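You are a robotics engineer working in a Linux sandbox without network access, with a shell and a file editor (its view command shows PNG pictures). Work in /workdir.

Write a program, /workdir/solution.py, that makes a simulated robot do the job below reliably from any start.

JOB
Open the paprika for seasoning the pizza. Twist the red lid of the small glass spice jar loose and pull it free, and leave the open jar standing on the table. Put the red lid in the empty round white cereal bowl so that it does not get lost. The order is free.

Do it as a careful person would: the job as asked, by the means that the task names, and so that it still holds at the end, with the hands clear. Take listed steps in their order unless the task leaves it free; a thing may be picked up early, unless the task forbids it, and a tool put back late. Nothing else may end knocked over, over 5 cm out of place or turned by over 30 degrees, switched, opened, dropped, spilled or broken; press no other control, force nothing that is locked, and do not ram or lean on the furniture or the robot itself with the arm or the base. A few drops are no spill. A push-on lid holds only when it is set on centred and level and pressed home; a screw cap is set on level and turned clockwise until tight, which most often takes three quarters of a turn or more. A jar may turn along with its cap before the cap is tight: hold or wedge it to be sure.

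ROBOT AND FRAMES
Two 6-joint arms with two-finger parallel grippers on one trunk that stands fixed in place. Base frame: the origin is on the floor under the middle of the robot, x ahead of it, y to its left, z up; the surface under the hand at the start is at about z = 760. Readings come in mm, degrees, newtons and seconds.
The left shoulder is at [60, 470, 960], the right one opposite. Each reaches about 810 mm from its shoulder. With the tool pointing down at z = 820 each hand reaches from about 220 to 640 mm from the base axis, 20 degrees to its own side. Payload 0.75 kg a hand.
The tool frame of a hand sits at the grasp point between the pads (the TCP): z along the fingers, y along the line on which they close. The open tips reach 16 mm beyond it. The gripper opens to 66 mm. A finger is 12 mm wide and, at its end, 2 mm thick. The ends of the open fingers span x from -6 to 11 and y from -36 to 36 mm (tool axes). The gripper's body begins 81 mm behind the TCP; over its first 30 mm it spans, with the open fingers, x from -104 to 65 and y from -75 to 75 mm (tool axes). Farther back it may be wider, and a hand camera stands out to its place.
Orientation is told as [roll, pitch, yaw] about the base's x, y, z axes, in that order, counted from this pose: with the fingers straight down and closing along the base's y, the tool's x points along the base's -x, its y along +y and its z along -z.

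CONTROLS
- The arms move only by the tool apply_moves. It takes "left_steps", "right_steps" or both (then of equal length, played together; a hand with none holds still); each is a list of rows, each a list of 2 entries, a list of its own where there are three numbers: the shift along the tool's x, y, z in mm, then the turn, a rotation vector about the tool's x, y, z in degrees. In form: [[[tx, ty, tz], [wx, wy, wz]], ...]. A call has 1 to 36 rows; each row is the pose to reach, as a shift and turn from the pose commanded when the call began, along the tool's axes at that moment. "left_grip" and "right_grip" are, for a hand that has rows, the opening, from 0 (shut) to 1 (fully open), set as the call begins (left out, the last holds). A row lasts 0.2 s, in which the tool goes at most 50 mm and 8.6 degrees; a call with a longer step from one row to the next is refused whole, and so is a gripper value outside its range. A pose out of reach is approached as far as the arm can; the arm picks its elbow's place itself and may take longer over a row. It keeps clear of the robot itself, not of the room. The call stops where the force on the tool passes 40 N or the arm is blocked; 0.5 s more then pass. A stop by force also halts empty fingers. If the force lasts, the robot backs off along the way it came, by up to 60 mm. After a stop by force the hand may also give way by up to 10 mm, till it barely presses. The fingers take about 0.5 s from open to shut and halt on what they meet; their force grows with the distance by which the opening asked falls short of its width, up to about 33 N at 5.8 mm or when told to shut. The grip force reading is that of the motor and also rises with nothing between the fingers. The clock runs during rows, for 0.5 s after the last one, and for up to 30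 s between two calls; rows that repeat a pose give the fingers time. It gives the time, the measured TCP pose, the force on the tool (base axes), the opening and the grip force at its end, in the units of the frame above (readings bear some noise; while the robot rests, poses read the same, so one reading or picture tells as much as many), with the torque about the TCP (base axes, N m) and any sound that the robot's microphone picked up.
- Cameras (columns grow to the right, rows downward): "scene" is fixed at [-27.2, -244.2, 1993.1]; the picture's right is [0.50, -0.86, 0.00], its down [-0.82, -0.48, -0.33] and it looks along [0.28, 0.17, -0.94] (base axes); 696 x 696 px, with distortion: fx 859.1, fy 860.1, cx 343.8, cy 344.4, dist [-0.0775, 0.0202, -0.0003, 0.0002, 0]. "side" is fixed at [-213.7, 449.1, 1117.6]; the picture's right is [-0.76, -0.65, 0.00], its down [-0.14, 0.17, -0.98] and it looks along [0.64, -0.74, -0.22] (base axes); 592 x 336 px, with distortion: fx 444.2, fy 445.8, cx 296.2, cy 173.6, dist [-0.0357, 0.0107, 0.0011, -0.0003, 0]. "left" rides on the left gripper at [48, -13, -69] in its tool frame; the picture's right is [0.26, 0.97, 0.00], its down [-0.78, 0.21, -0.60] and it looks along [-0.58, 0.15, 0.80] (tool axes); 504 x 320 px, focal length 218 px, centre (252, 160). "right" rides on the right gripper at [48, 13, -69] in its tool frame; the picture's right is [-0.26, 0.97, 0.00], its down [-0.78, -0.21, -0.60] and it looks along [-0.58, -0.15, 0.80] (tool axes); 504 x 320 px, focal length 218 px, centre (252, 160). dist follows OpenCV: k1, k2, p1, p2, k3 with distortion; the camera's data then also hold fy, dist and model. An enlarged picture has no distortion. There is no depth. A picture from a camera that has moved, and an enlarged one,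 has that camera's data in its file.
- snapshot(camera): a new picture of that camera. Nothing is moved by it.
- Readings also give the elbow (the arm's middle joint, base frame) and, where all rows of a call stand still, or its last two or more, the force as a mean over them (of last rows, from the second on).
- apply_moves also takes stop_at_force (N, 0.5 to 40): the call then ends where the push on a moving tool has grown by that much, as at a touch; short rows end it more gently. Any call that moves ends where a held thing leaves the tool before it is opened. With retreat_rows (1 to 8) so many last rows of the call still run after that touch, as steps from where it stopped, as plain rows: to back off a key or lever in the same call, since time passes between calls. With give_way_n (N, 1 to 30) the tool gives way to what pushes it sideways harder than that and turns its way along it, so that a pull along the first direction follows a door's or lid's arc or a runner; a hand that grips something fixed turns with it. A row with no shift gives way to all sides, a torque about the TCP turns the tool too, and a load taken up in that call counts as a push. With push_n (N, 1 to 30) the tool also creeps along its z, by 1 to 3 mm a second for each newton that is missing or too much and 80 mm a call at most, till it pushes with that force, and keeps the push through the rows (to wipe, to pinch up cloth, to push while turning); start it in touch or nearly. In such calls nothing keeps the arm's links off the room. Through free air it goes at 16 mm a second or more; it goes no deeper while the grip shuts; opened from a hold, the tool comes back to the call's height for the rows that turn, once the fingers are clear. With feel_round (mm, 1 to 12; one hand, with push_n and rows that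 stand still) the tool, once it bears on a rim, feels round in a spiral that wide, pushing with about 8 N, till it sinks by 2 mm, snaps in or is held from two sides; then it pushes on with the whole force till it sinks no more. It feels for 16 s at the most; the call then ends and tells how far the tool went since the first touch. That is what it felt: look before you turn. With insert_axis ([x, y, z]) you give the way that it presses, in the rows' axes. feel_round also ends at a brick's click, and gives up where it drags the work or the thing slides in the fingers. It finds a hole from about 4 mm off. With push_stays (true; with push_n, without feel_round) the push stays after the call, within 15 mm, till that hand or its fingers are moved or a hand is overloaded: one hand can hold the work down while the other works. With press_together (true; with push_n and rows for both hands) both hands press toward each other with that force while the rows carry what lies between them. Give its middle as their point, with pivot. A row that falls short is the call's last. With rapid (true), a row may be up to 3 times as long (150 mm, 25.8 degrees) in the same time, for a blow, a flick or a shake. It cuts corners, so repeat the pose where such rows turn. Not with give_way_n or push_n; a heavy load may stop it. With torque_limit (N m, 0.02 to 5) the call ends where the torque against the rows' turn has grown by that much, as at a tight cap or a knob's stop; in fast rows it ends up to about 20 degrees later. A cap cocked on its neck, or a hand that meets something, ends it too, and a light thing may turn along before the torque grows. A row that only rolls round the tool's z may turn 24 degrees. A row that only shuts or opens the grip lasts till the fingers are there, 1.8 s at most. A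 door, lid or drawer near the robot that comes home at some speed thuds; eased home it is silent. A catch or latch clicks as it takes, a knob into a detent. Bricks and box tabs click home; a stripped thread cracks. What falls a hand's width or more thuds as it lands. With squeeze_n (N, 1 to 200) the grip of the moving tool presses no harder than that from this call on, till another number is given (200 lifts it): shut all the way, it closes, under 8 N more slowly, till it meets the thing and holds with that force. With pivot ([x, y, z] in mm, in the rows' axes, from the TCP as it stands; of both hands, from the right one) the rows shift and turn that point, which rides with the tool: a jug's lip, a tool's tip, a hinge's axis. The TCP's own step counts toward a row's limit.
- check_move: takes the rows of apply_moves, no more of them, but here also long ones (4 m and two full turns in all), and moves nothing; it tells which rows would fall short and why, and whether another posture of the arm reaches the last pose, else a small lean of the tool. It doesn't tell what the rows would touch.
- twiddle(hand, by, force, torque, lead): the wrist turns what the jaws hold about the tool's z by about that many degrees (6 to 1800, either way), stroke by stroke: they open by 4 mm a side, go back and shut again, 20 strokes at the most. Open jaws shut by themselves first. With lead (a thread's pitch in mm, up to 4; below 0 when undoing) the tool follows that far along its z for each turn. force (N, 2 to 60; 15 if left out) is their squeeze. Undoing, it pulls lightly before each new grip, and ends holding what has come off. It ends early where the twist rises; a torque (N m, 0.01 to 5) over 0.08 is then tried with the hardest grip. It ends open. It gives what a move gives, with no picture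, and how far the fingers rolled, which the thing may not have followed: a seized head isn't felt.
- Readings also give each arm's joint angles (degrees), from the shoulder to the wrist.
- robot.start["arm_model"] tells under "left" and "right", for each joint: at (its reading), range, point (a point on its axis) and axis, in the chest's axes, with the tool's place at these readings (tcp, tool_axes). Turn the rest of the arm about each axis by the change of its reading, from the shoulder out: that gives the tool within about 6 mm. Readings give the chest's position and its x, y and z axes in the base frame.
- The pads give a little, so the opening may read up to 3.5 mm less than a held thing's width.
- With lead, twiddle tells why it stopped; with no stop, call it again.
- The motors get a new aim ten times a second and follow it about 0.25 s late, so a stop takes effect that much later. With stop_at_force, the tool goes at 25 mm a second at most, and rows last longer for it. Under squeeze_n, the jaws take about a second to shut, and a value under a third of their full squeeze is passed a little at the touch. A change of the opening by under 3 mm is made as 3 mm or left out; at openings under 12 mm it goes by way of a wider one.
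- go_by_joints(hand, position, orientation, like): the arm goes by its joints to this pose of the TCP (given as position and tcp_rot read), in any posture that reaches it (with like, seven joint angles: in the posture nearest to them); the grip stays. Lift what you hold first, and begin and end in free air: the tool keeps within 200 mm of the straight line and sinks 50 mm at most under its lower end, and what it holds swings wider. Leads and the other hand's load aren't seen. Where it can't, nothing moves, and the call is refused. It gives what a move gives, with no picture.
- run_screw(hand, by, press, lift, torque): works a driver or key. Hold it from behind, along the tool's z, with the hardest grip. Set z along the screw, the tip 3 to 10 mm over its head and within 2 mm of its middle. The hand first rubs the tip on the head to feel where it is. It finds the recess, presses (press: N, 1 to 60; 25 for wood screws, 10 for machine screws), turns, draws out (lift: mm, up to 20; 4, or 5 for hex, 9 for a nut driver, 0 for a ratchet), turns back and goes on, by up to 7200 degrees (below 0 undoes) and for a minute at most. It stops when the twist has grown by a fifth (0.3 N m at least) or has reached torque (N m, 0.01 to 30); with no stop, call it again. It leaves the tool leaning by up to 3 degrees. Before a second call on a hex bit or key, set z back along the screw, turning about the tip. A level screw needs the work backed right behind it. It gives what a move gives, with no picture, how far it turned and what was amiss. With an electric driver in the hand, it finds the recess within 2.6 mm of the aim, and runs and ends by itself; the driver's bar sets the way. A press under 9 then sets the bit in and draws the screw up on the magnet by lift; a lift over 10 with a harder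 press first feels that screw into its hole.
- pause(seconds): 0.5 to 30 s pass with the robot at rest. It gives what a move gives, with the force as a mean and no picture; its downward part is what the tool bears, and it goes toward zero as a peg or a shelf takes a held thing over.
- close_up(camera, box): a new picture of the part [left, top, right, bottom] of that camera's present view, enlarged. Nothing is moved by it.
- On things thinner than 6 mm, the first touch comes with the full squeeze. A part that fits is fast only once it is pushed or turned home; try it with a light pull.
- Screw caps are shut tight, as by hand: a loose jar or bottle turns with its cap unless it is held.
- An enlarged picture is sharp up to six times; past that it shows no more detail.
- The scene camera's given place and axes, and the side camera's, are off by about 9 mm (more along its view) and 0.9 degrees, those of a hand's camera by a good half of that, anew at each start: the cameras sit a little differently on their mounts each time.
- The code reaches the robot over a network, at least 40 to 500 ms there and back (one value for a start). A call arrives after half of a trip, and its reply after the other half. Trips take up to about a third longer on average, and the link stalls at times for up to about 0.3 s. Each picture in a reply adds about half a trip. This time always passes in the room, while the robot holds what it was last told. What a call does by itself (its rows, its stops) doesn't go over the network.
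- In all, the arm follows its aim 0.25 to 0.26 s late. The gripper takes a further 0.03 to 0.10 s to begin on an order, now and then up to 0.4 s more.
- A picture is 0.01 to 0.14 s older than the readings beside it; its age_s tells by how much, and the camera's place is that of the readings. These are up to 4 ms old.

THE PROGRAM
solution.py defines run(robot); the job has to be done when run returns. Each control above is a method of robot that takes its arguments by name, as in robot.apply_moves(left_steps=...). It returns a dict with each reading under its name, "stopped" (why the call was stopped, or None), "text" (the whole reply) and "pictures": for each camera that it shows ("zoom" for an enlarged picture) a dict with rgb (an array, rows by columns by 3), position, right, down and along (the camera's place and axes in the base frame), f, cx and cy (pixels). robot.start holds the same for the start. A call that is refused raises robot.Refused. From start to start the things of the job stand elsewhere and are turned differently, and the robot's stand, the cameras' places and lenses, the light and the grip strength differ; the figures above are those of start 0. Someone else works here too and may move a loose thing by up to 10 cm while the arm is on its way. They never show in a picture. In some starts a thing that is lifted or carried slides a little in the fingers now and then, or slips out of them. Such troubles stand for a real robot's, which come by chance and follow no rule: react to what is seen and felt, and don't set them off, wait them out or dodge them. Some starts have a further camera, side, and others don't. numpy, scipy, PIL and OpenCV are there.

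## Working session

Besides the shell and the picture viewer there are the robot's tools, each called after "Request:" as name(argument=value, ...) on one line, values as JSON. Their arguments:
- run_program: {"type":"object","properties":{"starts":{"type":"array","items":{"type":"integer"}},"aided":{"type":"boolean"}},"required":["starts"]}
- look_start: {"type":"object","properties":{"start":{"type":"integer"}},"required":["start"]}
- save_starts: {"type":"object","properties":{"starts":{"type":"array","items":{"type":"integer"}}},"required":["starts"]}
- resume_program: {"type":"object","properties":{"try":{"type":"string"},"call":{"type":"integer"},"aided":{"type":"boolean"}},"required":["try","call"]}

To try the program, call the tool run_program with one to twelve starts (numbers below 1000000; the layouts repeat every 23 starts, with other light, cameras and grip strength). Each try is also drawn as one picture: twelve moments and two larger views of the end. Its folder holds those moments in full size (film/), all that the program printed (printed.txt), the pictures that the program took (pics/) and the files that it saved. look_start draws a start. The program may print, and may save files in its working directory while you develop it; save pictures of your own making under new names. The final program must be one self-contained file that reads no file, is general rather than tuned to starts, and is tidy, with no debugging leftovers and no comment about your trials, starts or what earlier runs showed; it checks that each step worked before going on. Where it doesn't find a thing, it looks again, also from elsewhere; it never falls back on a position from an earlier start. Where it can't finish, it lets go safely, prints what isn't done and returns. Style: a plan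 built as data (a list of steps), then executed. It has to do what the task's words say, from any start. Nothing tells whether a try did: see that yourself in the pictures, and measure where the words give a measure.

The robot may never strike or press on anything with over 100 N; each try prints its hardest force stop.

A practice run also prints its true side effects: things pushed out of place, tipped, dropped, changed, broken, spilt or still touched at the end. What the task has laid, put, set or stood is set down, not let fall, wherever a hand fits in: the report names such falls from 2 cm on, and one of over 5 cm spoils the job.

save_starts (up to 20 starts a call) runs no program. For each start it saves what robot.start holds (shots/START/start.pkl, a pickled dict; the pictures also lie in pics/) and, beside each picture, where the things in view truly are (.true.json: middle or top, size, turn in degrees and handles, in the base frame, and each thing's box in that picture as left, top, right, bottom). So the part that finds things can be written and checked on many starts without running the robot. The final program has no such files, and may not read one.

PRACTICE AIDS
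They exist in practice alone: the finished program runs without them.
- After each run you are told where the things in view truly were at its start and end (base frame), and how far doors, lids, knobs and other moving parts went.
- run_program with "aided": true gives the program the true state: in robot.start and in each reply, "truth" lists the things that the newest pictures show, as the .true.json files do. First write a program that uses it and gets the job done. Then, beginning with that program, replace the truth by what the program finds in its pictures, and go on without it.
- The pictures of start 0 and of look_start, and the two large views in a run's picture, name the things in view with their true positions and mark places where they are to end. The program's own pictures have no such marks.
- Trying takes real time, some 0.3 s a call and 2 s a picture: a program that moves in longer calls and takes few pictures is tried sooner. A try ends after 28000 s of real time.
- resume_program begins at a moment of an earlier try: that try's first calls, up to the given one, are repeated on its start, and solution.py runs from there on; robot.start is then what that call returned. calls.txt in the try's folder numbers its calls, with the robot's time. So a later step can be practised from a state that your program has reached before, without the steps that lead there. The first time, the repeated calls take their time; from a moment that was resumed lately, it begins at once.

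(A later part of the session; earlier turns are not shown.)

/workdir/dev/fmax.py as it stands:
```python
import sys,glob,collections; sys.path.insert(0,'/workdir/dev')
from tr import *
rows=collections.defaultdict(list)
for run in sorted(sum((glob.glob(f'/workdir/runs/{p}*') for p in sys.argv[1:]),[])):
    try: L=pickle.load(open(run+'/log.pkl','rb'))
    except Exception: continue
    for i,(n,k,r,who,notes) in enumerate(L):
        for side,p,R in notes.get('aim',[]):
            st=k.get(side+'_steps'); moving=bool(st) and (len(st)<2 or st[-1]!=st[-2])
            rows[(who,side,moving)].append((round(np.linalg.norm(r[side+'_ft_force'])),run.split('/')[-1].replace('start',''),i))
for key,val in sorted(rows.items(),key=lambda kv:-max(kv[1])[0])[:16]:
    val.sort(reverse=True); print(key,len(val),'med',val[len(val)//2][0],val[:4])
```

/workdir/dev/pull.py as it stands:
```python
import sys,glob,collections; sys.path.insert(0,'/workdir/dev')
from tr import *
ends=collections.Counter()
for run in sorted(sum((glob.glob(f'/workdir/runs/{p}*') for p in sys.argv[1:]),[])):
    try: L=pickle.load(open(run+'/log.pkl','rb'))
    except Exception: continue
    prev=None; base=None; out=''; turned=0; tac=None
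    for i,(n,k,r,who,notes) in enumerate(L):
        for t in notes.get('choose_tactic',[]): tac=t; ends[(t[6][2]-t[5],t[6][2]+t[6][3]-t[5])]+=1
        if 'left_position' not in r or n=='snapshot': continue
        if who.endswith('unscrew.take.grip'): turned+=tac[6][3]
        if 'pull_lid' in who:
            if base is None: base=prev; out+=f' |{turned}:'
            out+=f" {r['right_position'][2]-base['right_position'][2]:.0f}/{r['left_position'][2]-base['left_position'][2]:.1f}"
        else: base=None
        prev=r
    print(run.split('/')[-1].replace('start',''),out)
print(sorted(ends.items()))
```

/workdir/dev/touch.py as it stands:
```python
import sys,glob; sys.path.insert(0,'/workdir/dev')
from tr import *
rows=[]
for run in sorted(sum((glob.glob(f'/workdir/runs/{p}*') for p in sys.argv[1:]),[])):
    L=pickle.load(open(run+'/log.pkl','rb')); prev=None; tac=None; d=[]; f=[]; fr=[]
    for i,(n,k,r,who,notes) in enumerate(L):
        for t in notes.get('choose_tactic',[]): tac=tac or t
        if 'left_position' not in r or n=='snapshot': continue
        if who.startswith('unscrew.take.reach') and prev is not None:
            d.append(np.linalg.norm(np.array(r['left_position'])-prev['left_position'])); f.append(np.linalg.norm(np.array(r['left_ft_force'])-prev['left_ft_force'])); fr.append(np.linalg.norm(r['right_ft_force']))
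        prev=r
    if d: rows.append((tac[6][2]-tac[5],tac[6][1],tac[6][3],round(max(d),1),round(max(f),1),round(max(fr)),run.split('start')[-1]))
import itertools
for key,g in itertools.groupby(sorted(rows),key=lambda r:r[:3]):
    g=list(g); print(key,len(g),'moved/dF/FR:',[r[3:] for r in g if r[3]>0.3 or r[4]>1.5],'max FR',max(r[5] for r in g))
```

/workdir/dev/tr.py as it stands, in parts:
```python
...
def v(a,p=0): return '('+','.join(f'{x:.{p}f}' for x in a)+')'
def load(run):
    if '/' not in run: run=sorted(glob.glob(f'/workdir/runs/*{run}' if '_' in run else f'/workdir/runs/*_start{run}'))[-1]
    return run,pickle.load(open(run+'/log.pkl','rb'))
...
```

Request:
run_program(starts=[459,482,443,466,440,463,454,448,460,438,439,441])

```text
start 459: the program ran to its end; ended at 282 s after 175 calls; force stops 0; side effects: none; picture: runs/032_start459/film.png
truly, at the start (base frame, mm): spice jar middle [487.0, 172.0, 810.0], turned -149.0 degrees; lid middle [487.0, 172.0, 854.0], turned -149.0 degrees; small bowl middle [353.0, -31.0, 794.0], turned -132.0 degrees; mozzarella piece middle [582.0, -45.0, 794.0], turned -80.0 degrees; mozzarella piece middle [584.0, -69.0, 795.0], turned -87.0 degrees; salt shaker middle [420.0, 220.0, 804.0], turned -90.0 degrees; mozzarella piece middle [599.0, -15.0, 790.0], turned -100.0 degrees; mozzarella piece middle [603.0, -42.0, 791.0], turned -92.0 degrees; mozzarella piece middle [614.0, -92.0, 805.0], turned -89.0 degrees; mozzarella piece middle [597.0, -85.0, 784.0], turned -98.0 degrees; mozzarella piece middle [621.0, -63.0, 801.0], turned -56.0 degrees; square bowl middle [634.0, -35.0, 804.0], turned -90.0 degrees; mozzarella piece middle [628.0, -63.0, 786.0], turned -84.0 degrees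; mozzarella piece middle [625.0, -89.0, 785.0], turned -95.0 degrees; mozzarella piece middle [638.0, -98.0, 798.0], turned -91.0 degrees; mozzarella piece middle [645.0, -49.0, 774.0], turned -90.0 degrees
truly, at the end (base frame, mm): spice jar middle [280.0, 93.0, 810.0], turned -160.0 degrees; lid middle [355.0, -32.0, 777.0], turned 91.0 degrees; small bowl middle [353.0, -31.0, 794.0], turned -131.0 degrees; salt shaker middle [420.0, 220.0, 804.0], turned -90.0 degrees; pastry brush middle [520.0, 530.0, 766.0], turned -85.0 degrees; wooden spoon middle [600.0, 500.0, 768.0], turned -94.0 degrees
Done: the open jar stands on the table and its lid lies in the bowl.

start 482: the program ran to its end; ended at 324 s after 177 calls; force stops 0; side effects: none; picture: runs/032_start482/film.png
truly, at the start (base frame, mm): spice jar middle [487.0, 172.0, 810.0], turned -149.0 degrees; lid middle [487.0, 172.0, 854.0], turned -149.0 degrees; small bowl middle [353.0, -31.0, 794.0], turned -132.0 degrees; mozzarella piece middle [582.0, -45.0, 794.0], turned -80.0 degrees; mozzarella piece middle [584.0, -69.0, 795.0], turned -87.0 degrees; mozzarella piece middle [614.0, -92.0, 805.0], turned -89.0 degrees; mozzarella piece middle [597.0, -85.0, 784.0], turned -98.0 degrees; mozzarella piece middle [603.0, -42.0, 791.0], turned -92.0 degrees; mozzarella piece middle [599.0, -15.0, 790.0], turned -100.0 degrees; mozzarella piece middle [621.0, -63.0, 801.0], turned -56.0 degrees; square bowl middle [634.0, -35.0, 804.0], turned -90.0 degrees; salt shaker middle [420.0, 220.0, 804.0], turned -90.0 degrees; mozzarella piece middle [628.0, -63.0, 786.0], turned -84.0 degrees; mozzarella piece middle [638.0, -98.0, 798.0], turned -91.0 degrees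; mozzarella piece middle [649.0, -82.0, 780.0], turned -87.0 degrees; mozzarella piece middle [660.0, -70.0, 795.0], turned -106.0 degrees
truly, at the end (base frame, mm): spice jar middle [281.0, 89.0, 810.0], turned -144.0 degrees; lid middle [354.0, -27.0, 777.0], turned 107.0 degrees; small bowl middle [353.0, -31.0, 794.0], turned -132.0 degrees; salt shaker middle [420.0, 220.0, 804.0], turned -90.0 degrees; pastry brush middle [520.0, 530.0, 766.0], turned -85.0 degrees; wooden spoon middle [600.0, 500.0, 768.0], turned -94.0 degrees
Done: the open jar stands on the table and its lid lies in the bowl.

start 443: the program ran to its end; ended at 314 s after 178 calls; force stops 0; side effects: none; picture: runs/032_start443/film.png
truly, at the start (base frame, mm): spice jar middle [490.0, 134.0, 810.0], turned 88.0 degrees; lid middle [490.0, 134.0, 854.0], turned 88.0 degrees; small bowl middle [350.0, -36.0, 794.0], turned 20.0 degrees; salt shaker middle [420.0, 220.0, 804.0], turned -90.0 degrees; mozzarella piece middle [582.0, -45.0, 794.0], turned -80.0 degrees; mozzarella piece middle [584.0, -69.0, 795.0], turned -87.0 degrees; mozzarella piece middle [614.0, -92.0, 805.0], turned -89.0 degrees; mozzarella piece middle [597.0, -85.0, 784.0], turned -98.0 degrees; mozzarella piece middle [603.0, -42.0, 791.0], turned -92.0 degrees; mozzarella piece middle [599.0, -15.0, 790.0], turned -100.0 degrees; mozzarella piece middle [597.0, -61.0, 778.0], turned -88.0 degrees; mozzarella piece middle [621.0, -63.0, 801.0], turned -56.0 degrees; mozzarella piece middle [613.0, -35.0, 778.0], turned -104.0 degrees; square bowl middle [634.0, -35.0, 804.0], turned -90.0 degrees; mozzarella piece middle [625.0, -89.0, 785.0], turned -95.0 degrees; mozzarella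 piece middle [628.0, -63.0, 786.0], turned -84.0 degrees
truly, at the end (base frame, mm): spice jar middle [295.0, 113.0, 810.0], turned 92.0 degrees; lid middle [354.0, -33.0, 777.0], turned -19.0 degrees; small bowl middle [350.0, -37.0, 794.0], turned 19.0 degrees; salt shaker middle [420.0, 220.0, 804.0], turned -90.0 degrees; pastry brush middle [520.0, 530.0, 766.0], turned -85.0 degrees; wooden spoon middle [600.0, 500.0, 768.0], turned -94.0 degrees
Done: the open jar stands on the table and its lid lies in the bowl.

start 466: the program ran to its end; ended at 256 s after 179 calls; force stops 0; side effects: none; picture: runs/032_start466/film.png
truly, at the start (base frame, mm): spice jar middle [490.0, 134.0, 810.0], turned 88.0 degrees; lid middle [490.0, 134.0, 854.0], turned 88.0 degrees; small bowl middle [350.0, -36.0, 794.0], turned 20.0 degrees; salt shaker middle [420.0, 220.0, 804.0], turned -90.0 degrees; mozzarella piece middle [584.0, -69.0, 795.0], turned -87.0 degrees; mozzarella piece middle [582.0, -45.0, 794.0], turned -80.0 degrees; mozzarella piece middle [614.0, -92.0, 805.0], turned -89.0 degrees; mozzarella piece middle [597.0, -85.0, 784.0], turned -98.0 degrees; mozzarella piece middle [621.0, -63.0, 801.0], turned -56.0 degrees; mozzarella piece middle [603.0, -42.0, 791.0], turned -92.0 degrees; mozzarella piece middle [599.0, -15.0, 790.0], turned -100.0 degrees; mozzarella piece middle [638.0, -98.0, 798.0], turned -91.0 degrees; mozzarella piece middle [613.0, -35.0, 778.0], turned -104.0 degrees; mozzarella piece middle [628.0, -63.0, 786.0], turned -84.0 degrees; square bowl middle [634.0, -35.0, 804.0], turned -90.0 degrees; flowered plate middle [636.0, 167.0, 769.0], turned -90.0 degrees
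truly, at the end (base frame, mm): spice jar middle [294.0, 117.0, 810.0], turned 93.0 degrees; lid middle [353.0, -36.0, 777.0], turned -19.0 degrees; small bowl middle [349.0, -37.0, 794.0], turned 20.0 degrees; salt shaker middle [420.0, 220.0, 804.0], turned -90.0 degrees; pastry brush middle [520.0, 530.0, 766.0], turned -85.0 degrees; wooden spoon middle [600.0, 500.0, 768.0], turned -94.0 degrees
Done: the open jar stands on the table and its lid lies in the bowl.

start 440: the program ran to its end; ended at 307 s after 185 calls; force stops 0; side effects: none; picture: runs/032_start440/film.png
truly, at the start (base frame, mm): spice jar middle [499.0, 116.0, 810.0], turned 46.0 degrees; lid middle [499.0, 116.0, 854.0], turned 46.0 degrees; small bowl middle [408.0, -110.0, 794.0], turned -126.0 degrees; mozzarella piece middle [582.0, -94.0, 794.0], turned -80.0 degrees; mozzarella piece middle [584.0, -119.0, 795.0], turned -87.0 degrees; salt shaker middle [420.0, 170.0, 804.0], turned -90.0 degrees; mozzarella piece middle [614.0, -142.0, 805.0], turned -89.0 degrees; mozzarella piece middle [597.0, -135.0, 784.0], turned -98.0 degrees; mozzarella piece middle [603.0, -92.0, 791.0], turned -92.0 degrees; mozzarella piece middle [597.0, -111.0, 778.0], turned -88.0 degrees; mozzarella piece middle [599.0, -64.0, 790.0], turned -100.0 degrees; mozzarella piece middle [621.0, -113.0, 801.0], turned -56.0 degrees; mozzarella piece middle [613.0, -85.0, 778.0], turned -104.0 degrees; mozzarella piece middle [625.0, -139.0, 785.0], turned -95.0 degrees; square bowl middle [634.0, -85.0, 804.0], turned -90.0 degrees; mozzarella piece middle [628.0, -113.0, 786.0], turned -84.0 degrees
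truly, at the end (base frame, mm): spice jar middle [362.0, 34.0, 810.0], turned 46.0 degrees; lid middle [411.0, -108.0, 777.0], turned -93.0 degrees; small bowl middle [410.0, -112.0, 794.0], turned -127.0 degrees; salt shaker middle [420.0, 170.0, 804.0], turned -90.0 degrees; pastry brush middle [520.0, 480.0, 766.0], turned -85.0 degrees; wooden spoon middle [600.0, 450.0, 768.0], turned -94.0 degrees; mozzarella piece middle [584.0, -119.0, 795.0], turned -87.0 degrees; mozzarella piece middle [614.0, -142.0, 805.0], turned -89.0 degrees; mozzarella piece middle [597.0, -135.0, 784.0], turned -98.0 degrees
Done: the open jar stands on the table and its lid lies in the bowl.

start 463: the program ran to its end; ended at 299 s after 188 calls; force stops 0; side effects: none; picture: runs/032_start463/film.png
truly, at the start (base frame, mm): spice jar middle [499.0, 116.0, 810.0], turned 46.0 degrees; lid middle [499.0, 116.0, 854.0], turned 46.0 degrees; small bowl middle [408.0, -110.0, 794.0], turned -127.0 degrees; salt shaker middle [420.0, 170.0, 804.0], turned -90.0 degrees; mozzarella piece middle [582.0, -95.0, 794.0], turned -80.0 degrees; mozzarella piece middle [584.0, -119.0, 795.0], turned -87.0 degrees; mozzarella crumb middle [576.0, -70.0, 772.0], turned -82.0 degrees; mozzarella piece middle [614.0, -142.0, 805.0], turned -89.0 degrees; mozzarella piece middle [603.0, -92.0, 791.0], turned -92.0 degrees; mozzarella piece middle [597.0, -135.0, 784.0], turned -98.0 degrees; mozzarella piece middle [599.0, -65.0, 790.0], turned -100.0 degrees; mozzarella piece middle [621.0, -113.0, 801.0], turned -56.0 degrees; mozzarella piece middle [597.0, -111.0, 778.0], turned -88.0 degrees; mozzarella piece middle [613.0, -85.0, 778.0], turned -104.0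 degrees; square bowl middle [634.0, -85.0, 804.0], turned -90.0 degrees; mozzarella piece middle [625.0, -139.0, 785.0], turned -95.0 degrees
truly, at the end (base frame, mm): spice jar middle [361.0, 13.0, 810.0], turned 46.0 degrees; lid middle [326.0, -134.0, 777.0], turned -89.0 degrees; small bowl middle [326.0, -136.0, 794.0], turned -126.0 degrees; salt shaker middle [420.0, 170.0, 804.0], turned -90.0 degrees; pastry brush middle [520.0, 480.0, 766.0], turned -85.0 degrees; wooden spoon middle [600.0, 450.0, 768.0], turned -94.0 degrees; mozzarella piece middle [584.0, -119.0, 795.0], turned -87.0 degrees; mozzarella piece middle [614.0, -142.0, 805.0], turned -89.0 degrees; mozzarella piece middle [597.0, -135.0, 784.0], turned -98.0 degrees
Trouble: the bowl is not seen where it was.
Done: the open jar stands on the table and its lid lies in the bowl.

start 454: the program ran to its end; ended at 221 s after 138 calls; force stops 0; side effects: none; picture: runs/032_start454/film.png
truly, at the start (base frame, mm): spice jar middle [488.0, -35.0, 810.0], turned 133.0 degrees; lid middle [488.0, -35.0, 854.0], turned 133.0 degrees; small bowl middle [352.0, -45.0, 794.0], turned 79.0 degrees; salt shaker middle [470.0, 270.0, 804.0], turned -90.0 degrees; mozzarella piece middle [632.0, 5.0, 794.0], turned -80.0 degrees; mozzarella piece middle [634.0, -19.0, 795.0], turned -87.0 degrees; mozzarella crumb middle [627.0, 30.0, 772.0], turned -82.0 degrees; mozzarella piece middle [649.0, 35.0, 790.0], turned -100.0 degrees; mozzarella piece middle [664.0, -42.0, 805.0], turned -89.0 degrees; mozzarella piece middle [647.0, -35.0, 784.0], turned -98.0 degrees; mozzarella piece middle [653.0, 8.0, 791.0], turned -92.0 degrees; mozzarella piece middle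 [647.0, -11.0, 778.0], turned -88.0 degrees; mozzarella piece middle [671.0, -13.0, 801.0], turned -56.0 degrees; mozzarella piece middle [663.0, 15.0, 778.0], turned -104.0 degrees; mozzarella piece middle [675.0, -39.0, 785.0], turned -95.0 degrees; mozzarella piece middle [688.0, -48.0, 798.0], turned -91.0 degrees
truly, at the end (base frame, mm): spice jar middle [487.0, -38.0, 810.0], turned 133.0 degrees; lid middle [353.0, -44.0, 777.0], turned 30.0 degrees; small bowl middle [352.0, -45.0, 794.0], turned 79.0 degrees; salt shaker middle [470.0, 270.0, 804.0], turned -90.0 degrees
Done: the open jar stands on the table and its lid lies in the bowl.

start 448: the program ran to its end; ended at 245 s after 167 calls; force stops 0; side effects: none; picture: runs/032_start448/film.png
truly, at the start (base frame, mm): spice jar middle [458.0, 32.0, 810.0], turned 99.0 degrees; lid middle [458.0, 32.0, 854.0], turned 99.0 degrees; small bowl middle [322.0, -125.0, 794.0], turned -46.0 degrees; salt shaker middle [420.0, 270.0, 804.0], turned -90.0 degrees; mozzarella piece middle [582.0, 5.0, 794.0], turned -80.0 degrees; mozzarella piece middle [599.0, 35.0, 790.0], turned -100.0 degrees; flowered plate middle [636.0, 217.0, 769.0], turned -90.0 degrees; mozzarella piece middle [584.0, -19.0, 795.0], turned -87.0 degrees; mozzarella piece middle [603.0, 8.0, 791.0], turned -92.0 degrees; mozzarella crumb middle [639.0, 76.0, 773.0], turned -75.0 degrees; mozzarella piece middle [613.0, 15.0, 778.0], turned -104.0 degrees; mozzarella piece middle [597.0, -11.0, 778.0], turned -88.0 degrees; square bowl middle [634.0, 15.0, 804.0], turned -90.0 degrees; mozzarella piece middle [621.0, -13.0, 801.0], turned -56.0 degrees; mozzarella piece middle [614.0, -42.0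, 805.0], turned -89.0 degrees; mozzarella piece middle [597.0, -35.0, 784.0], turned -98.0 degrees
truly, at the end (base frame, mm): spice jar middle [430.0, 8.0, 810.0], turned 105.0 degrees; lid middle [323.0, -123.0, 777.0], turned -16.0 degrees; small bowl middle [324.0, -125.0, 794.0], turned -46.0 degrees; salt shaker middle [420.0, 270.0, 804.0], turned -90.0 degrees; pastry brush middle [520.0, 580.0, 766.0], turned -85.0 degrees; wooden spoon middle [600.0, 550.0, 768.0], turned -94.0 degrees; flowered plate middle [636.0, 217.0, 769.0], turned -90.0 degrees
Done: the open jar stands on the table and its lid lies in the bowl.

start 460: the program ran to its end; ended at 215 s after 137 calls; force stops 0; side effects: none; picture: runs/032_start460/film.png
truly, at the start (base frame, mm): spice jar middle [364.0, 38.0, 810.0], turned -125.0 degrees; lid middle [364.0, 38.0, 854.0], turned -125.0 degrees; small bowl middle [334.0, -140.0, 794.0], turned 64.0 degrees; salt shaker middle [420.0, 270.0, 804.0], turned -90.0 degrees; mozzarella piece middle [582.0, 6.0, 794.0], turned -80.0 degrees; mozzarella piece middle [584.0, -19.0, 795.0], turned -87.0 degrees; mozzarella piece middle [599.0, 36.0, 790.0], turned -100.0 degrees; mozzarella piece middle [603.0, 8.0, 791.0], turned -92.0 degrees; mozzarella piece middle [597.0, -11.0, 778.0], turned -88.0 degrees; mozzarella piece middle [621.0, -13.0, 801.0], turned -56.0 degrees; mozzarella piece middle [613.0, 15.0, 778.0], turned -104.0 degrees; mozzarella piece middle [614.0, -42.0, 805.0], turned -89.0 degrees; square bowl middle [634.0, 15.0, 804.0], turned -90.0 degrees; mozzarella piece middle [597.0, -35.0, 784.0], turned -98.0 degrees; mozzarella crumb middle [639.0, 76.0, 773.0], turned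 -75.0 degrees; mozzarella crumb middle [627.0, 37.0, 769.0], turned -88.0 degrees
truly, at the end (base frame, mm): spice jar middle [370.0, 37.0, 810.0], turned -122.0 degrees; lid middle [340.0, -138.0, 777.0], turned 99.0 degrees; small bowl middle [334.0, -140.0, 794.0], turned 64.0 degrees; salt shaker middle [420.0, 270.0, 804.0], turned -90.0 degrees; pastry brush middle [520.0, 580.0, 766.0], turned -85.0 degrees; wooden spoon middle [600.0, 550.0, 768.0], turned -94.0 degrees; flowered plate middle [636.0, 218.0, 769.0], turned -90.0 degrees
Done: the open jar stands on the table and its lid lies in the bowl.

start 438: the program ran to its end; ended at 200 s after 138 calls; force stops 0; side effects: none; picture: runs/032_start438/film.png
truly, at the start (base frame, mm): spice jar middle [338.0, 48.0, 810.0], turned -137.0 degrees; lid middle [338.0, 48.0, 854.0], turned -137.0 degrees; small bowl middle [388.0, -327.0, 794.0], turned 1.0 degrees; salt shaker middle [420.0, 170.0, 804.0], turned -90.0 degrees; mozzarella piece middle [584.0, -119.0, 795.0], turned -87.0 degrees; mozzarella piece middle [582.0, -95.0, 794.0], turned -80.0 degrees; mozzarella piece middle [614.0, -142.0, 805.0], turned -89.0 degrees; mozzarella crumb middle [576.0, -70.0, 772.0], turned -82.0 degrees; mozzarella piece middle [597.0, -135.0, 784.0], turned -98.0 degrees; mozzarella piece middle [599.0, -65.0, 790.0], turned -100.0 degrees; mozzarella piece middle [621.0, -113.0, 801.0], turned -56.0 degrees; mozzarella piece middle [603.0, -92.0, 791.0], turned -92.0 degrees
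truly, at the end (base frame, mm): spice jar middle [340.0, 47.0, 810.0], turned -136.0 degrees; lid middle [393.0, -324.0, 777.0], turned 78.0 degrees; small bowl middle [389.0, -327.0, 794.0], turned 1.0 degrees; salt shaker middle [420.0, 170.0, 804.0], turned -90.0 degrees; wooden spoon middle [600.0, 450.0, 768.0], turned -94.0 degrees; mozzarella piece middle [584.0, -119.0, 795.0], turned -87.0 degrees; mozzarella piece middle [614.0, -142.0, 805.0], turned -89.0 degrees; mozzarella piece middle [597.0, -135.0, 784.0], turned -98.0 degrees
Done: the open jar stands on the table and its lid lies in the bowl.

start 439: the program ran to its end; ended at 269 s after 173 calls; force stops 0; side effects: none; picture: runs/032_start439/film.png
truly, at the start (base frame, mm): spice jar middle [425.0, 87.0, 810.0], turned -69.0 degrees; lid middle [425.0, 87.0, 854.0], turned -69.0 degrees; small bowl middle [409.0, -172.0, 794.0], turned -172.0 degrees; salt shaker middle [470.0, 220.0, 804.0], turned -90.0 degrees; mozzarella piece middle [634.0, -69.0, 795.0], turned -87.0 degrees; mozzarella piece middle [632.0, -44.0, 794.0], turned -80.0 degrees; mozzarella piece middle [647.0, -85.0, 784.0], turned -98.0 degrees; mozzarella crumb middle [627.0, -20.0, 772.0], turned -82.0 degrees; mozzarella piece middle [664.0, -92.0, 805.0], turned -89.0 degrees; mozzarella piece middle [647.0, -61.0, 778.0], turned -88.0 degrees; mozzarella piece middle [653.0, -42.0, 791.0], turned -92.0 degrees; mozzarella piece middle [671.0, -63.0, 801.0], turned -56.0 degrees; mozzarella piece middle [649.0, -14.0, 790.0], turned -100.0 degrees; mozzarella piece middle [675.0, -89.0, 785.0], turned -95.0 degrees; mozzarella piece middle [663.0, -35.0, 778.0], turned -104.0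 degrees; mozzarella piece middle [688.0, -98.0, 798.0], turned -91.0 degrees
truly, at the end (base frame, mm): spice jar middle [408.0, 25.0, 810.0], turned -63.0 degrees; lid middle [410.0, -168.0, 777.0], turned 160.0 degrees; small bowl middle [411.0, -172.0, 794.0], turned -172.0 degrees; salt shaker middle [470.0, 220.0, 804.0], turned -90.0 degrees; pastry brush middle [570.0, 530.0, 766.0], turned -85.0 degrees; wooden spoon middle [650.0, 500.0, 768.0], turned -94.0 degrees
Done: the open jar stands on the table and its lid lies in the bowl.

start 441: the program ran to its end; ended at 309 s after 169 calls; force stops 0; side effects: none; picture: runs/032_start441/film.png
truly, at the start (base frame, mm): spice jar middle [445.0, 135.0, 810.0], turned -18.0 degrees; lid middle [445.0, 135.0, 854.0], turned -18.0 degrees; small bowl middle [502.0, -164.0, 794.0], turned -7.0 degrees; salt shaker middle [470.0, 320.0, 804.0], turned -90.0 degrees; mozzarella piece middle [634.0, 31.0, 795.0], turned -87.0 degrees; mozzarella piece middle [632.0, 56.0, 794.0], turned -80.0 degrees; mozzarella piece middle [664.0, 8.0, 805.0], turned -89.0 degrees; mozzarella piece middle [647.0, 15.0, 784.0], turned -98.0 degrees; mozzarella piece middle [647.0, 39.0, 778.0], turned -88.0 degrees; mozzarella piece middle [671.0, 37.0, 801.0], turned -56.0 degrees; mozzarella crumb middle [627.0, 80.0, 772.0], turned -82.0 degrees; mozzarella piece middle [653.0, 58.0, 791.0], turned -92.0 degrees; mozzarella piece middle [688.0, 2.0, 798.0], turned -91.0 degrees; mozzarella piece middle [675.0, 11.0, 785.0], turned -95.0 degrees; mozzarella piece middle [649.0, 86.0, 790.0], turned -100.0 degrees; mozzarella piece middle [678.0, 37.0, 786.0], turned -84.0 degrees
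truly, at the end (base frame, mm): spice jar middle [412.0, 16.0, 810.0], turned -11.0 degrees; lid middle [502.0, -163.0, 777.0], turned -153.0 degrees; small bowl middle [501.0, -165.0, 794.0], turned -8.0 degrees; salt shaker middle [470.0, 320.0, 804.0], turned -90.0 degrees; pizza pan middle [440.0, -680.0, 769.0], turned -90.0 degrees; pastry brush middle [570.0, 630.0, 766.0], turned -85.0 degrees
Done: the open jar stands on the table and its lid lies in the bowl.
```

```bash
cd /workdir; python3 dev/sm.py 032; python3 dev/touch.py 032 | cut -c1-220 | sed 's/np.float64//g'; python3 dev/pull.py 032; python3 dev/fmax.py 032 | head -3; grep -n "lay_lid" -c /dev/null; python3 - <<'EOF'
import sys,glob; sys.path.insert(0,'/workdir/dev')
from tr import *
Q=[]
for run in sorted(sum((glob.glob(f'/workdir/runs/{p}*') for p in ('027','028','030','032')),[])):
    L=pickle.load(open(run+'/log.pkl','rb'))
    q=[(round(f[4],2),i,v(f[3])) for i,l in enumerate(L) if l[3].startswith('lay_lid') for f in l[4].get('fit_shape',[])]
    if q and min(q)[0]<.5: print(run[-12:],q)
EOF
```

```text
032_start438 [c3 sh(0,0) h-60 st(38, 60, 60) ] strokes 5 tilt 0 F 25 b:lay_l0.58
032_start439 [c40 sh(-20,-60) h-80 st(38, 50, 60) left] strokes 5 tilt 0 F 24 b:lay_l0.60
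032_start440 [c131 sh(-140,-80) h-50 st(38, 70, 50) left] strokes 6 tilt 0 F 27 b:lay_l0.62
032_start441 [c50 sh(-40,-120) h-100 st(38, 50, 60) left] strokes 5 tilt 0 F 26 b:lay_l0.60
032_start443 [c126 sh(-200,-20) h-90 st(38, 50, 60) left] strokes 5 tilt 0 F 28 b:lay_l0.52
032_start448 [c38 sh(-40,-20) h-90 st(38, 50, 60) left] strokes 5 tilt 0 F 33 b:lay_l0.52
032_start454 [c97 sh(0,0) h-90 st(38, 30, 60) ] strokes 5 tilt 0 F 24 b:lay_l0.56
032_start459 [c173 sh(-200,-80) h-80 st(38, 60, 60) left] strokes 5 tilt 0 F 24 b:lay_l0.60
032_start460 [c1 sh(0,0) h-80 st(38, 60, 60) ] strokes 5 tilt 0 F 33 b:lay_l0.60
032_start463 [c100 sh(-140,-100) h-60 st(38, 60, 60) left] strokes 5 tilt 0 F 28 b:lay_l0.00
032_start466 [c126 sh(-200,-20) h-90 st(38, 50, 60) left] strokes 5 tilt 0 F 28 
032_start482 [c176 sh(-200,-80) h-90 st(38, 50, 60) left] strokes 5 tilt 0 F 22 b:lay_l0.52
(120, 38, 50) 1 moved/dF/FR: [((0.3), (1.9), 18, '440')] max FR 18
(120, 38, 60) 3 moved/dF/FR: [((0.1), (1.7), 19, '438'), ((0.2), (2.6), 16, '463')] max FR 19
(130, 38, 60) 1 moved/dF/FR: [((0.5), (2.9), 17, '439')] max FR 17
(140, 38, 60) 6 moved/dF/FR: [((0.1), (2.6), 24, '466'), ((0.2), (2.7), 19, '460'), ((0.2), (3.0), 16, '482'), ((0.3), (1.8), 23, '443'), (n
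(150, 38, 60) 1 moved/dF/FR: [((0.5), (2.2), 17, '441')] max FR 17
032_438  |300: 4/-0.1 9/-0.1 15/0.0 29/-0.1
032_439  |300: 2/0.1 7/0.1 15/0.1 27/0.1
032_440  |300: 3/0.2 8/0.2 20/0.2
032_441  |300: 7/0.0 11/0.0 20/0.0
032_443  |300: 3/-0.4 8/-0.5 14/-0.6 26/-0.6
032_448  |300: 8/0.0 10/0.1 19/0.0
032_454  |300: 2/-0.2 6/-0.5 21/-0.5
032_459  |300: 4/-0.2 9/-0.3 15/-0.3 27/-0.3
032_460  |300: 4/0.0 10/0.2 19/0.2
032_463  |300: 4/0.0 9/0.0 22/0.0
032_466  |300: 4/0.3 6/0.4 14/0.4 27/0.4
032_482  |300: 2/0.1 4/0.2 10/0.4 26/0.3
[((120, 170), 1), ((120, 180), 3), ((130, 190), 1), ((140, 200), 6), ((150, 210), 1)]
('unscrew', 'right', False) 73 med 24 [(33, '032_460', 80), (33, '032_460', 70), (33, '032_448', 119), (32, '032_460', 60)]
('unscrew.release.grip', 'right', False) 49 med 16 [(28, '032_448', 110), (28, '032_448', 100), (23, '032_443', 110), (23, '032_440', 128)]
('look_around.survey', 'right', False) 36 med 20 [(26, '032_466', 7), (24, '032_460', 13), (24, '032_443', 10), (23, '032_463', 7)]
0
028_start321 [(0.46, 287, '(356,-25,838)'), (0.81, 290, '(354,-24,835)'), (0.81, 293, '(354,-25,833)')]
030_start351 [(0.42, 164, '(349,-33,837)'), (0.71, 167, '(351,-28,831)'), (0.79, 170, '(349,-28,830)')]
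030_start374 [(0.38, 145, '(401,-32,836)'), (0.67, 148, '(405,-32,830)'), (0.75, 151, '(404,-32,829)')]
030_start413 [(0.4, 142, '(337,-109,830)'), (0.73, 145, '(343,-116,836)'), (0.77, 148, '(345,-115,834)')]
030_start436 [(0.0, 145, '(357,-39,828)'), (0.46, 148, '(432,-70,834)'), (0.75, 151, '(440,-67,836)'), (0.73, 154, '(439,-66,834)')]
032_start463 [(0.0, 150, '(417,-93,828)'), (0.0, 153, '(417,-93,828)'), (0.67, 162, '(324,-141,823)'), (0.73, 165, '(323,-140,824)'), (0.77, 168, '(323,-140,824)')]
```

Request:
run_program(starts=[442,444,445,446,447,449,450,451,452,453,455,456])

```text
start 442: the program ran to its end; ended at 201 s after 137 calls; force stops 0; side effects: none; picture: runs/033_start442/film.png
truly, at the start (base frame, mm): spice jar middle [325.0, 29.0, 810.0], turned 48.0 degrees; lid middle [325.0, 29.0, 854.0], turned 48.0 degrees; small bowl middle [384.0, -121.0, 794.0], turned -61.0 degrees; salt shaker middle [420.0, 270.0, 804.0], turned -90.0 degrees; mozzarella piece middle [584.0, -19.0, 795.0], turned -87.0 degrees; mozzarella piece middle [582.0, 5.0, 794.0], turned -80.0 degrees; mozzarella piece middle [614.0, -42.0, 805.0], turned -89.0 degrees; mozzarella piece middle [597.0, -35.0, 784.0], turned -98.0 degrees; mozzarella piece middle [599.0, 35.0, 790.0], turned -100.0 degrees; mozzarella piece middle [603.0, 8.0, 791.0], turned -92.0 degrees; mozzarella piece middle [621.0, -13.0, 801.0], turned -56.0 degrees; mozzarella piece middle [638.0, -48.0, 798.0], turned -91.0 degrees; square bowl middle [634.0, 15.0, 804.0], turned -90.0 degrees; flowered plate middle [636.0, 217.0, 769.0], turned -90.0 degrees; mozzarella piece middle [660.0, -20.0, 795.0], turned -106.0 degrees; mozzarella piece middle [645.0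, 1.0, 774.0], turned -90.0 degrees
truly, at the end (base frame, mm): spice jar middle [330.0, 30.0, 810.0], turned 57.0 degrees; lid middle [389.0, -120.0, 777.0], turned -88.0 degrees; small bowl middle [384.0, -121.0, 794.0], turned -61.0 degrees; salt shaker middle [420.0, 270.0, 804.0], turned -90.0 degrees; pastry brush middle [520.0, 580.0, 766.0], turned -85.0 degrees; wooden spoon middle [600.0, 550.0, 768.0], turned -94.0 degrees; flowered plate middle [636.0, 217.0, 769.0], turned -90.0 degrees
Done: the open jar stands on the table and its lid lies in the bowl.

start 444: the program ran to its end; ended at 240 s after 173 calls; force stops 0; side effects: none; picture: runs/033_start444/film.png
truly, at the start (base frame, mm): spice jar middle [441.0, 136.0, 810.0], turned 102.0 degrees; lid middle [441.0, 136.0, 854.0], turned 102.0 degrees; small bowl middle [383.0, -55.0, 794.0], turned 136.0 degrees; salt shaker middle [420.0, 370.0, 804.0], turned -90.0 degrees; mozzarella piece middle [582.0, 105.0, 794.0], turned -80.0 degrees; mozzarella piece middle [584.0, 81.0, 795.0], turned -87.0 degrees; mozzarella piece middle [599.0, 135.0, 790.0], turned -100.0 degrees; mozzarella piece middle [621.0, 87.0, 801.0], turned -56.0 degrees; mozzarella piece middle [614.0, 58.0, 805.0], turned -89.0 degrees; square bowl middle [634.0, 115.0, 804.0], turned -90.0 degrees; mozzarella piece middle [597.0, 65.0, 784.0], turned -98.0 degrees; flowered plate middle [636.0, 317.0, 769.0], turned -90.0 degrees; mozzarella piece middle [638.0, 52.0, 798.0], turned -91.0 degrees; mozzarella piece middle [645.0, 101.0, 774.0], turned -90.0 degrees; basil sprig middle [676.0, 234.0, 794.0], turned -89.0 degrees; mozzarella piece middle [660.0, 80.0, 795.0], turned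 -106.0 degrees
truly, at the end (base frame, mm): spice jar middle [325.0, 77.0, 810.0], turned 100.0 degrees; lid middle [382.0, -54.0, 777.0], turned -26.0 degrees; small bowl middle [382.0, -56.0, 794.0], turned 136.0 degrees; salt shaker middle [420.0, 370.0, 804.0], turned -90.0 degrees; pizza pan middle [390.0, -630.0, 769.0], turned -90.0 degrees; flowered plate middle [636.0, 317.0, 769.0], turned -90.0 degrees; pastry brush middle [520.0, 680.0, 766.0], turned -85.0 degrees; mozzarella piece middle [582.0, 105.0, 794.0], turned -80.0 degrees
Done: the open jar stands on the table and its lid lies in the bowl.

start 445: the program ran to its end; ended at 231 s after 158 calls; force stops 0; side effects: none; picture: runs/033_start445/film.png
truly, at the start (base frame, mm): spice jar middle [379.0, 111.0, 810.0], turned 71.0 degrees; lid middle [379.0, 111.0, 854.0], turned 71.0 degrees; small bowl middle [345.0, -29.0, 794.0], turned 112.0 degrees; salt shaker middle [470.0, 270.0, 804.0], turned -90.0 degrees
truly, at the end (base frame, mm): spice jar middle [384.0, 111.0, 810.0], turned 73.0 degrees; lid middle [345.0, -30.0, 777.0], turned -46.0 degrees; small bowl middle [345.0, -30.0, 794.0], turned 112.0 degrees; salt shaker middle [470.0, 270.0, 804.0], turned -90.0 degrees
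Done: the open jar stands on the table and its lid lies in the bowl.

start 446: the program ran to its end; ended at 234 s after 138 calls; force stops 0; side effects: none; picture: runs/033_start446/film.png
truly, at the start (base frame, mm): spice jar middle [324.0, 37.0, 810.0], turned -63.0 degrees; lid middle [324.0, 37.0, 854.0], turned -63.0 degrees; small bowl middle [350.0, -113.0, 794.0], turned 116.0 degrees; salt shaker middle [420.0, 220.0, 804.0], turned -90.0 degrees; mozzarella piece middle [584.0, -69.0, 795.0], turned -87.0 degrees; mozzarella piece middle [582.0, -44.0, 794.0], turned -80.0 degrees; mozzarella piece middle [614.0, -92.0, 805.0], turned -89.0 degrees; mozzarella piece middle [597.0, -85.0, 784.0], turned -98.0 degrees; mozzarella piece middle [597.0, -61.0, 778.0], turned -88.0 degrees; mozzarella piece middle [621.0, -63.0, 801.0], turned -56.0 degrees; mozzarella piece middle [603.0, -42.0, 791.0], turned -92.0 degrees; mozzarella piece middle [599.0, -14.0, 790.0], turned -100.0 degrees; mozzarella piece middle [625.0, -89.0, 785.0], turned -95.0 degrees; mozzarella piece middle [638.0, -98.0, 798.0], turned -91.0 degrees; mozzarella piece middle [628.0, -63.0, 786.0], turned -84.0 degrees; mozzarella piece middle [613.0, -35.0, 778.0], turned -104.0 degrees
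truly, at the end (base frame, mm): spice jar middle [327.0, 38.0, 810.0], turned -56.0 degrees; lid middle [354.0, -111.0, 777.0], turned 151.0 degrees; small bowl middle [350.0, -113.0, 794.0], turned 116.0 degrees; salt shaker middle [420.0, 220.0, 804.0], turned -90.0 degrees; pastry brush middle [520.0, 530.0, 766.0], turned -85.0 degrees; wooden spoon middle [600.0, 500.0, 768.0], turned -94.0 degrees
Done: the open jar stands on the table and its lid lies in the bowl.

start 447: the program ran to its end; ended at 247 s after 167 calls; force stops 0; side effects: none; picture: runs/033_start447/film.png
truly, at the start (base frame, mm): spice jar middle [371.0, 96.0, 810.0], turned 95.0 degrees; lid middle [371.0, 96.0, 854.0], turned 95.0 degrees; small bowl middle [342.0, -140.0, 794.0], turned 119.0 degrees; salt shaker middle [420.0, 170.0, 804.0], turned -90.0 degrees; mozzarella piece middle [584.0, -119.0, 795.0], turned -87.0 degrees; mozzarella piece middle [582.0, -95.0, 794.0], turned -80.0 degrees; mozzarella piece middle [614.0, -142.0, 805.0], turned -89.0 degrees; mozzarella piece middle [597.0, -135.0, 784.0], turned -98.0 degrees; mozzarella piece middle [603.0, -92.0, 791.0], turned -92.0 degrees; mozzarella piece middle [621.0, -113.0, 801.0], turned -56.0 degrees; mozzarella piece middle [599.0, -65.0, 790.0], turned -100.0 degrees; mozzarella piece middle [613.0, -85.0, 778.0], turned -104.0 degrees; mozzarella piece middle [638.0, -148.0, 798.0], turned -91.0 degrees; square bowl middle [634.0, -85.0, 804.0], turned -90.0 degrees; mozzarella piece middle [628.0, -113.0, 786.0], turned -84.0 degrees; mozzarella piece middle [660.0, -120.0, 795.0], turned -106.0 degrees
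truly, at the end (base frame, mm): spice jar middle [325.0, 60.0, 810.0], turned 88.0 degrees; lid middle [346.0, -135.0, 777.0], turned -31.0 degrees; small bowl middle [342.0, -140.0, 794.0], turned 119.0 degrees; salt shaker middle [420.0, 170.0, 804.0], turned -90.0 degrees; pastry brush middle [520.0, 480.0, 766.0], turned -85.0 degrees; wooden spoon middle [600.0, 450.0, 768.0], turned -94.0 degrees; mozzarella piece middle [584.0, -119.0, 795.0], turned -87.0 degrees; mozzarella piece middle [614.0, -142.0, 805.0], turned -89.0 degrees; mozzarella piece middle [597.0, -135.0, 784.0], turned -98.0 degrees
Done: the open jar stands on the table and its lid lies in the bowl.

start 449: the program ran to its end; ended at 246 s after 173 calls; force stops 0; side effects: none; picture: runs/033_start449/film.png
truly, at the start (base frame, mm): spice jar middle [432.0, 111.0, 810.0], turned 152.0 degrees; lid middle [432.0, 111.0, 854.0], turned 152.0 degrees; small bowl middle [470.0, -129.0, 794.0], turned 94.0 degrees; salt shaker middle [470.0, 270.0, 804.0], turned -90.0 degrees; mozzarella piece middle [634.0, -19.0, 795.0], turned -87.0 degrees; mozzarella piece middle [632.0, 6.0, 794.0], turned -80.0 degrees; mozzarella piece middle [664.0, -42.0, 805.0], turned -89.0 degrees; mozzarella piece middle [647.0, -35.0, 784.0], turned -98.0 degrees; mozzarella piece middle [647.0, -11.0, 778.0], turned -88.0 degrees; mozzarella crumb middle [627.0, 30.0, 772.0], turned -82.0 degrees; mozzarella piece middle [671.0, -13.0, 801.0], turned -56.0 degrees; mozzarella piece middle [653.0, 8.0, 791.0], turned -92.0 degrees; mozzarella piece middle [675.0, -39.0, 785.0], turned -95.0 degrees; mozzarella piece middle [649.0, 36.0, 790.0], turned -100.0 degrees; mozzarella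 piece middle [688.0, -48.0, 798.0], turned -91.0 degrees; mozzarella piece middle [678.0, -13.0, 786.0], turned -84.0 degrees
truly, at the end (base frame, mm): spice jar middle [390.0, 24.0, 810.0], turned 151.0 degrees; lid middle [469.0, -129.0, 777.0], turned 40.0 degrees; small bowl middle [470.0, -129.0, 794.0], turned 94.0 degrees; salt shaker middle [470.0, 270.0, 804.0], turned -90.0 degrees; pastry brush middle [570.0, 580.0, 766.0], turned -85.0 degrees
Done: the open jar stands on the table and its lid lies in the bowl.

start 450: the program ran to its end; ended at 242 s after 159 calls; force stops 0; side effects: none; picture: runs/033_start450/film.png
truly, at the start (base frame, mm): spice jar middle [418.0, 96.0, 810.0], turned 87.0 degrees; lid middle [418.0, 96.0, 854.0], turned 87.0 degrees; small bowl middle [440.0, -60.0, 794.0], turned -133.0 degrees; salt shaker middle [520.0, 270.0, 804.0], turned -90.0 degrees; mozzarella piece middle [684.0, -19.0, 795.0], turned -87.0 degrees; mozzarella piece middle [682.0, 5.0, 794.0], turned -80.0 degrees; mozzarella crumb middle [677.0, 30.0, 772.0], turned -82.0 degrees; mozzarella piece middle [697.0, -35.0, 784.0], turned -98.0 degrees; mozzarella piece middle [714.0, -42.0, 805.0], turned -89.0 degrees; mozzarella piece middle [697.0, -11.0, 778.0], turned -88.0 degrees; mozzarella piece middle [703.0, 8.0, 791.0], turned -92.0 degrees; mozzarella piece middle [721.0, -13.0, 801.0], turned -56.0 degrees; mozzarella piece middle [699.0, 35.0, 790.0], turned -100.0 degrees; mozzarella piece middle [738.0, -48.0, 798.0], turned -91.0 degrees; square bowl middle [734.0, 15.0, 804.0], turned -90.0 degrees
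truly, at the end (base frame, mm): spice jar middle [415.0, 95.0, 810.0], turned 89.0 degrees; lid middle [440.0, -62.0, 777.0], turned -19.0 degrees; small bowl middle [442.0, -61.0, 794.0], turned -134.0 degrees; salt shaker middle [520.0, 270.0, 804.0], turned -90.0 degrees
Done: the open jar stands on the table and its lid lies in the bowl.

start 451: the program ran to its end; ended at 257 s after 174 calls; force stops 0; side effects: none; picture: runs/033_start451/film.png
truly, at the start (base frame, mm): spice jar middle [372.0, 146.0, 810.0], turned 118.0 degrees; lid middle [372.0, 146.0, 854.0], turned 118.0 degrees; small bowl middle [513.0, -163.0, 794.0], turned 175.0 degrees; salt shaker middle [470.0, 320.0, 804.0], turned -90.0 degrees; mozzarella piece middle [632.0, 55.0, 794.0], turned -80.0 degrees; mozzarella crumb middle [627.0, 80.0, 772.0], turned -82.0 degrees; mozzarella piece middle [649.0, 85.0, 790.0], turned -100.0 degrees; mozzarella piece middle [634.0, 31.0, 795.0], turned -87.0 degrees; mozzarella piece middle [653.0, 58.0, 791.0], turned -92.0 degrees; mozzarella piece middle [647.0, 39.0, 778.0], turned -88.0 degrees; mozzarella piece middle [671.0, 37.0, 801.0], turned -56.0 degrees; mozzarella piece middle [663.0, 65.0, 778.0], turned -104.0 degrees; square bowl middle [684.0, 65.0, 804.0], turned -90.0 degrees; mozzarella piece middle [647.0, 15.0, 784.0], turned -98.0 degrees; mozzarella piece middle [664.0, 8.0, 805.0], turned -89.0 degrees; flowered plate middle [686.0, 267.0, 769.0], turned -90.0 degrees
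truly, at the end (base frame, mm): spice jar middle [357.0, 45.0, 810.0], turned 117.0 degrees; lid middle [512.0, -159.0, 777.0], turned -41.0 degrees; small bowl middle [512.0, -163.0, 794.0], turned 176.0 degrees; salt shaker middle [470.0, 320.0, 804.0], turned -90.0 degrees; pizza pan middle [440.0, -680.0, 769.0], turned -90.0 degrees
Done: the open jar stands on the table and its lid lies in the bowl.

start 452: the program ran to its end; ended at 267 s after 172 calls; force stops 0; side effects: none; picture: runs/033_start452/film.png
truly, at the start (base frame, mm): spice jar middle [452.0, 153.0, 810.0], turned 42.0 degrees; lid middle [452.0, 153.0, 854.0], turned 42.0 degrees; small bowl middle [370.0, -105.0, 794.0], turned 139.0 degrees; salt shaker middle [420.0, 220.0, 804.0], turned -90.0 degrees; mozzarella piece middle [582.0, -45.0, 794.0], turned -80.0 degrees; mozzarella piece middle [584.0, -69.0, 795.0], turned -87.0 degrees; mozzarella piece middle [614.0, -92.0, 805.0], turned -89.0 degrees; mozzarella piece middle [597.0, -85.0, 784.0], turned -98.0 degrees; mozzarella piece middle [603.0, -42.0, 791.0], turned -92.0 degrees; pastry brush middle [520.0, 530.0, 766.0], turned -85.0 degrees; mozzarella piece middle [597.0, -61.0, 778.0], turned -88.0 degrees; mozzarella piece middle [621.0, -63.0, 801.0], turned -56.0 degrees; mozzarella piece middle [599.0, -15.0, 790.0], turned -100.0 degrees; wooden spoon middle [600.0, 500.0, 768.0], turned -94.0 degrees; mozzarella piece middle [613.0, -35.0, 778.0], turned -104.0 degrees; mozzarella piece middle [625.0, -89.0, 785.0], turned -95.0 degrees
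truly, at the end (base frame, mm): spice jar middle [331.0, 36.0, 810.0], turned 41.0 degrees; lid middle [375.0, -103.0, 777.0], turned -97.0 degrees; small bowl middle [370.0, -105.0, 794.0], turned 139.0 degrees; salt shaker middle [420.0, 220.0, 804.0], turned -90.0 degrees; pastry brush middle [520.0, 530.0, 766.0], turned -85.0 degrees; wooden spoon middle [600.0, 500.0, 768.0], turned -94.0 degrees
Done: the open jar stands on the table and its lid lies in the bowl.

start 453: the program ran to its end; ended at 260 s after 177 calls; force stops 0; side effects: none; picture: runs/033_start453/film.png
truly, at the start (base frame, mm): spice jar middle [477.0, 172.0, 810.0], turned 57.0 degrees; lid middle [477.0, 172.0, 854.0], turned 57.0 degrees; small bowl middle [393.0, -120.0, 794.0], turned -88.0 degrees; mozzarella piece middle [634.0, 31.0, 795.0], turned -87.0 degrees; mozzarella piece middle [632.0, 56.0, 794.0], turned -80.0 degrees; mozzarella piece middle [664.0, 8.0, 805.0], turned -89.0 degrees; mozzarella piece middle [647.0, 15.0, 784.0], turned -98.0 degrees; salt shaker middle [470.0, 320.0, 804.0], turned -90.0 degrees; mozzarella crumb middle [627.0, 80.0, 772.0], turned -82.0 degrees; mozzarella piece middle [647.0, 39.0, 778.0], turned -88.0 degrees; mozzarella piece middle [671.0, 37.0, 801.0], turned -56.0 degrees; mozzarella piece middle [653.0, 58.0, 791.0], turned -92.0 degrees; mozzarella piece middle [649.0, 86.0, 790.0], turned -100.0 degrees; mozzarella piece middle [675.0, 11.0, 785.0], turned -95.0 degrees; mozzarella piece middle [688.0, 2.0, 798.0], turned -91.0 degrees; mozzarella piece middle [678.0, 37.0, 786.0], turned -84.0 degrees
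truly, at the end (base frame, mm): spice jar middle [402.0, 27.0, 810.0], turned 61.0 degrees; lid middle [393.0, -117.0, 777.0], turned -73.0 degrees; small bowl middle [391.0, -117.0, 794.0], turned -88.0 degrees; salt shaker middle [470.0, 320.0, 804.0], turned -90.0 degrees; pizza pan middle [440.0, -680.0, 769.0], turned -90.0 degrees; pastry brush middle [570.0, 630.0, 766.0], turned -85.0 degrees
Done: the open jar stands on the table and its lid lies in the bowl.

start 455: the program ran to its end; ended at 253 s after 173 calls; force stops 0; side effects: none; picture: runs/033_start455/film.png
truly, at the start (base frame, mm): spice jar middle [421.0, 64.0, 810.0], turned -4.0 degrees; lid middle [421.0, 64.0, 854.0], turned -4.0 degrees; small bowl middle [500.0, -255.0, 794.0], turned 116.0 degrees; salt shaker middle [520.0, 170.0, 804.0], turned -90.0 degrees; mozzarella piece middle [682.0, -95.0, 794.0], turned -80.0 degrees; mozzarella piece middle [684.0, -119.0, 795.0], turned -87.0 degrees; mozzarella crumb middle [676.0, -70.0, 772.0], turned -82.0 degrees; mozzarella piece middle [697.0, -135.0, 784.0], turned -98.0 degrees; mozzarella piece middle [714.0, -142.0, 805.0], turned -89.0 degrees; mozzarella piece middle [697.0, -111.0, 778.0], turned -88.0 degrees; mozzarella piece middle [703.0, -92.0, 791.0], turned -92.0 degrees; mozzarella piece middle [699.0, -65.0, 790.0], turned -100.0 degrees; mozzarella piece middle [721.0, -113.0, 801.0], turned -56.0 degrees
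truly, at the end (base frame, mm): spice jar middle [424.0, 65.0, 810.0], turned 4.0 degrees; lid middle [505.0, -255.0, 777.0], turned -129.0 degrees; small bowl middle [500.0, -255.0, 794.0], turned 116.0 degrees; salt shaker middle [520.0, 170.0, 804.0], turned -90.0 degrees; pastry brush middle [620.0, 480.0, 766.0], turned -85.0 degrees
Done: the open jar stands on the table and its lid lies in the bowl.

start 456: the program ran to its end; ended at 232 s after 167 calls; force stops 0; side effects: none; picture: runs/033_start456/film.png
truly, at the start (base frame, mm): spice jar middle [385.0, 113.0, 810.0], turned 137.0 degrees; lid middle [385.0, 113.0, 854.0], turned 137.0 degrees; small bowl middle [384.0, -129.0, 794.0], turned 179.0 degrees; salt shaker middle [470.0, 220.0, 804.0], turned -90.0 degrees
truly, at the end (base frame, mm): spice jar middle [357.0, 51.0, 810.0], turned 143.0 degrees; lid middle [386.0, -130.0, 777.0], turned -7.0 degrees; small bowl middle [388.0, -131.0, 794.0], turned 179.0 degrees; salt shaker middle [470.0, 220.0, 804.0], turned -90.0 degrees; pastry brush middle [570.0, 530.0, 766.0], turned -85.0 degrees; wooden spoon middle [650.0, 500.0, 768.0], turned -94.0 degrees
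Done: the open jar stands on the table and its lid lies in the bowl.
```

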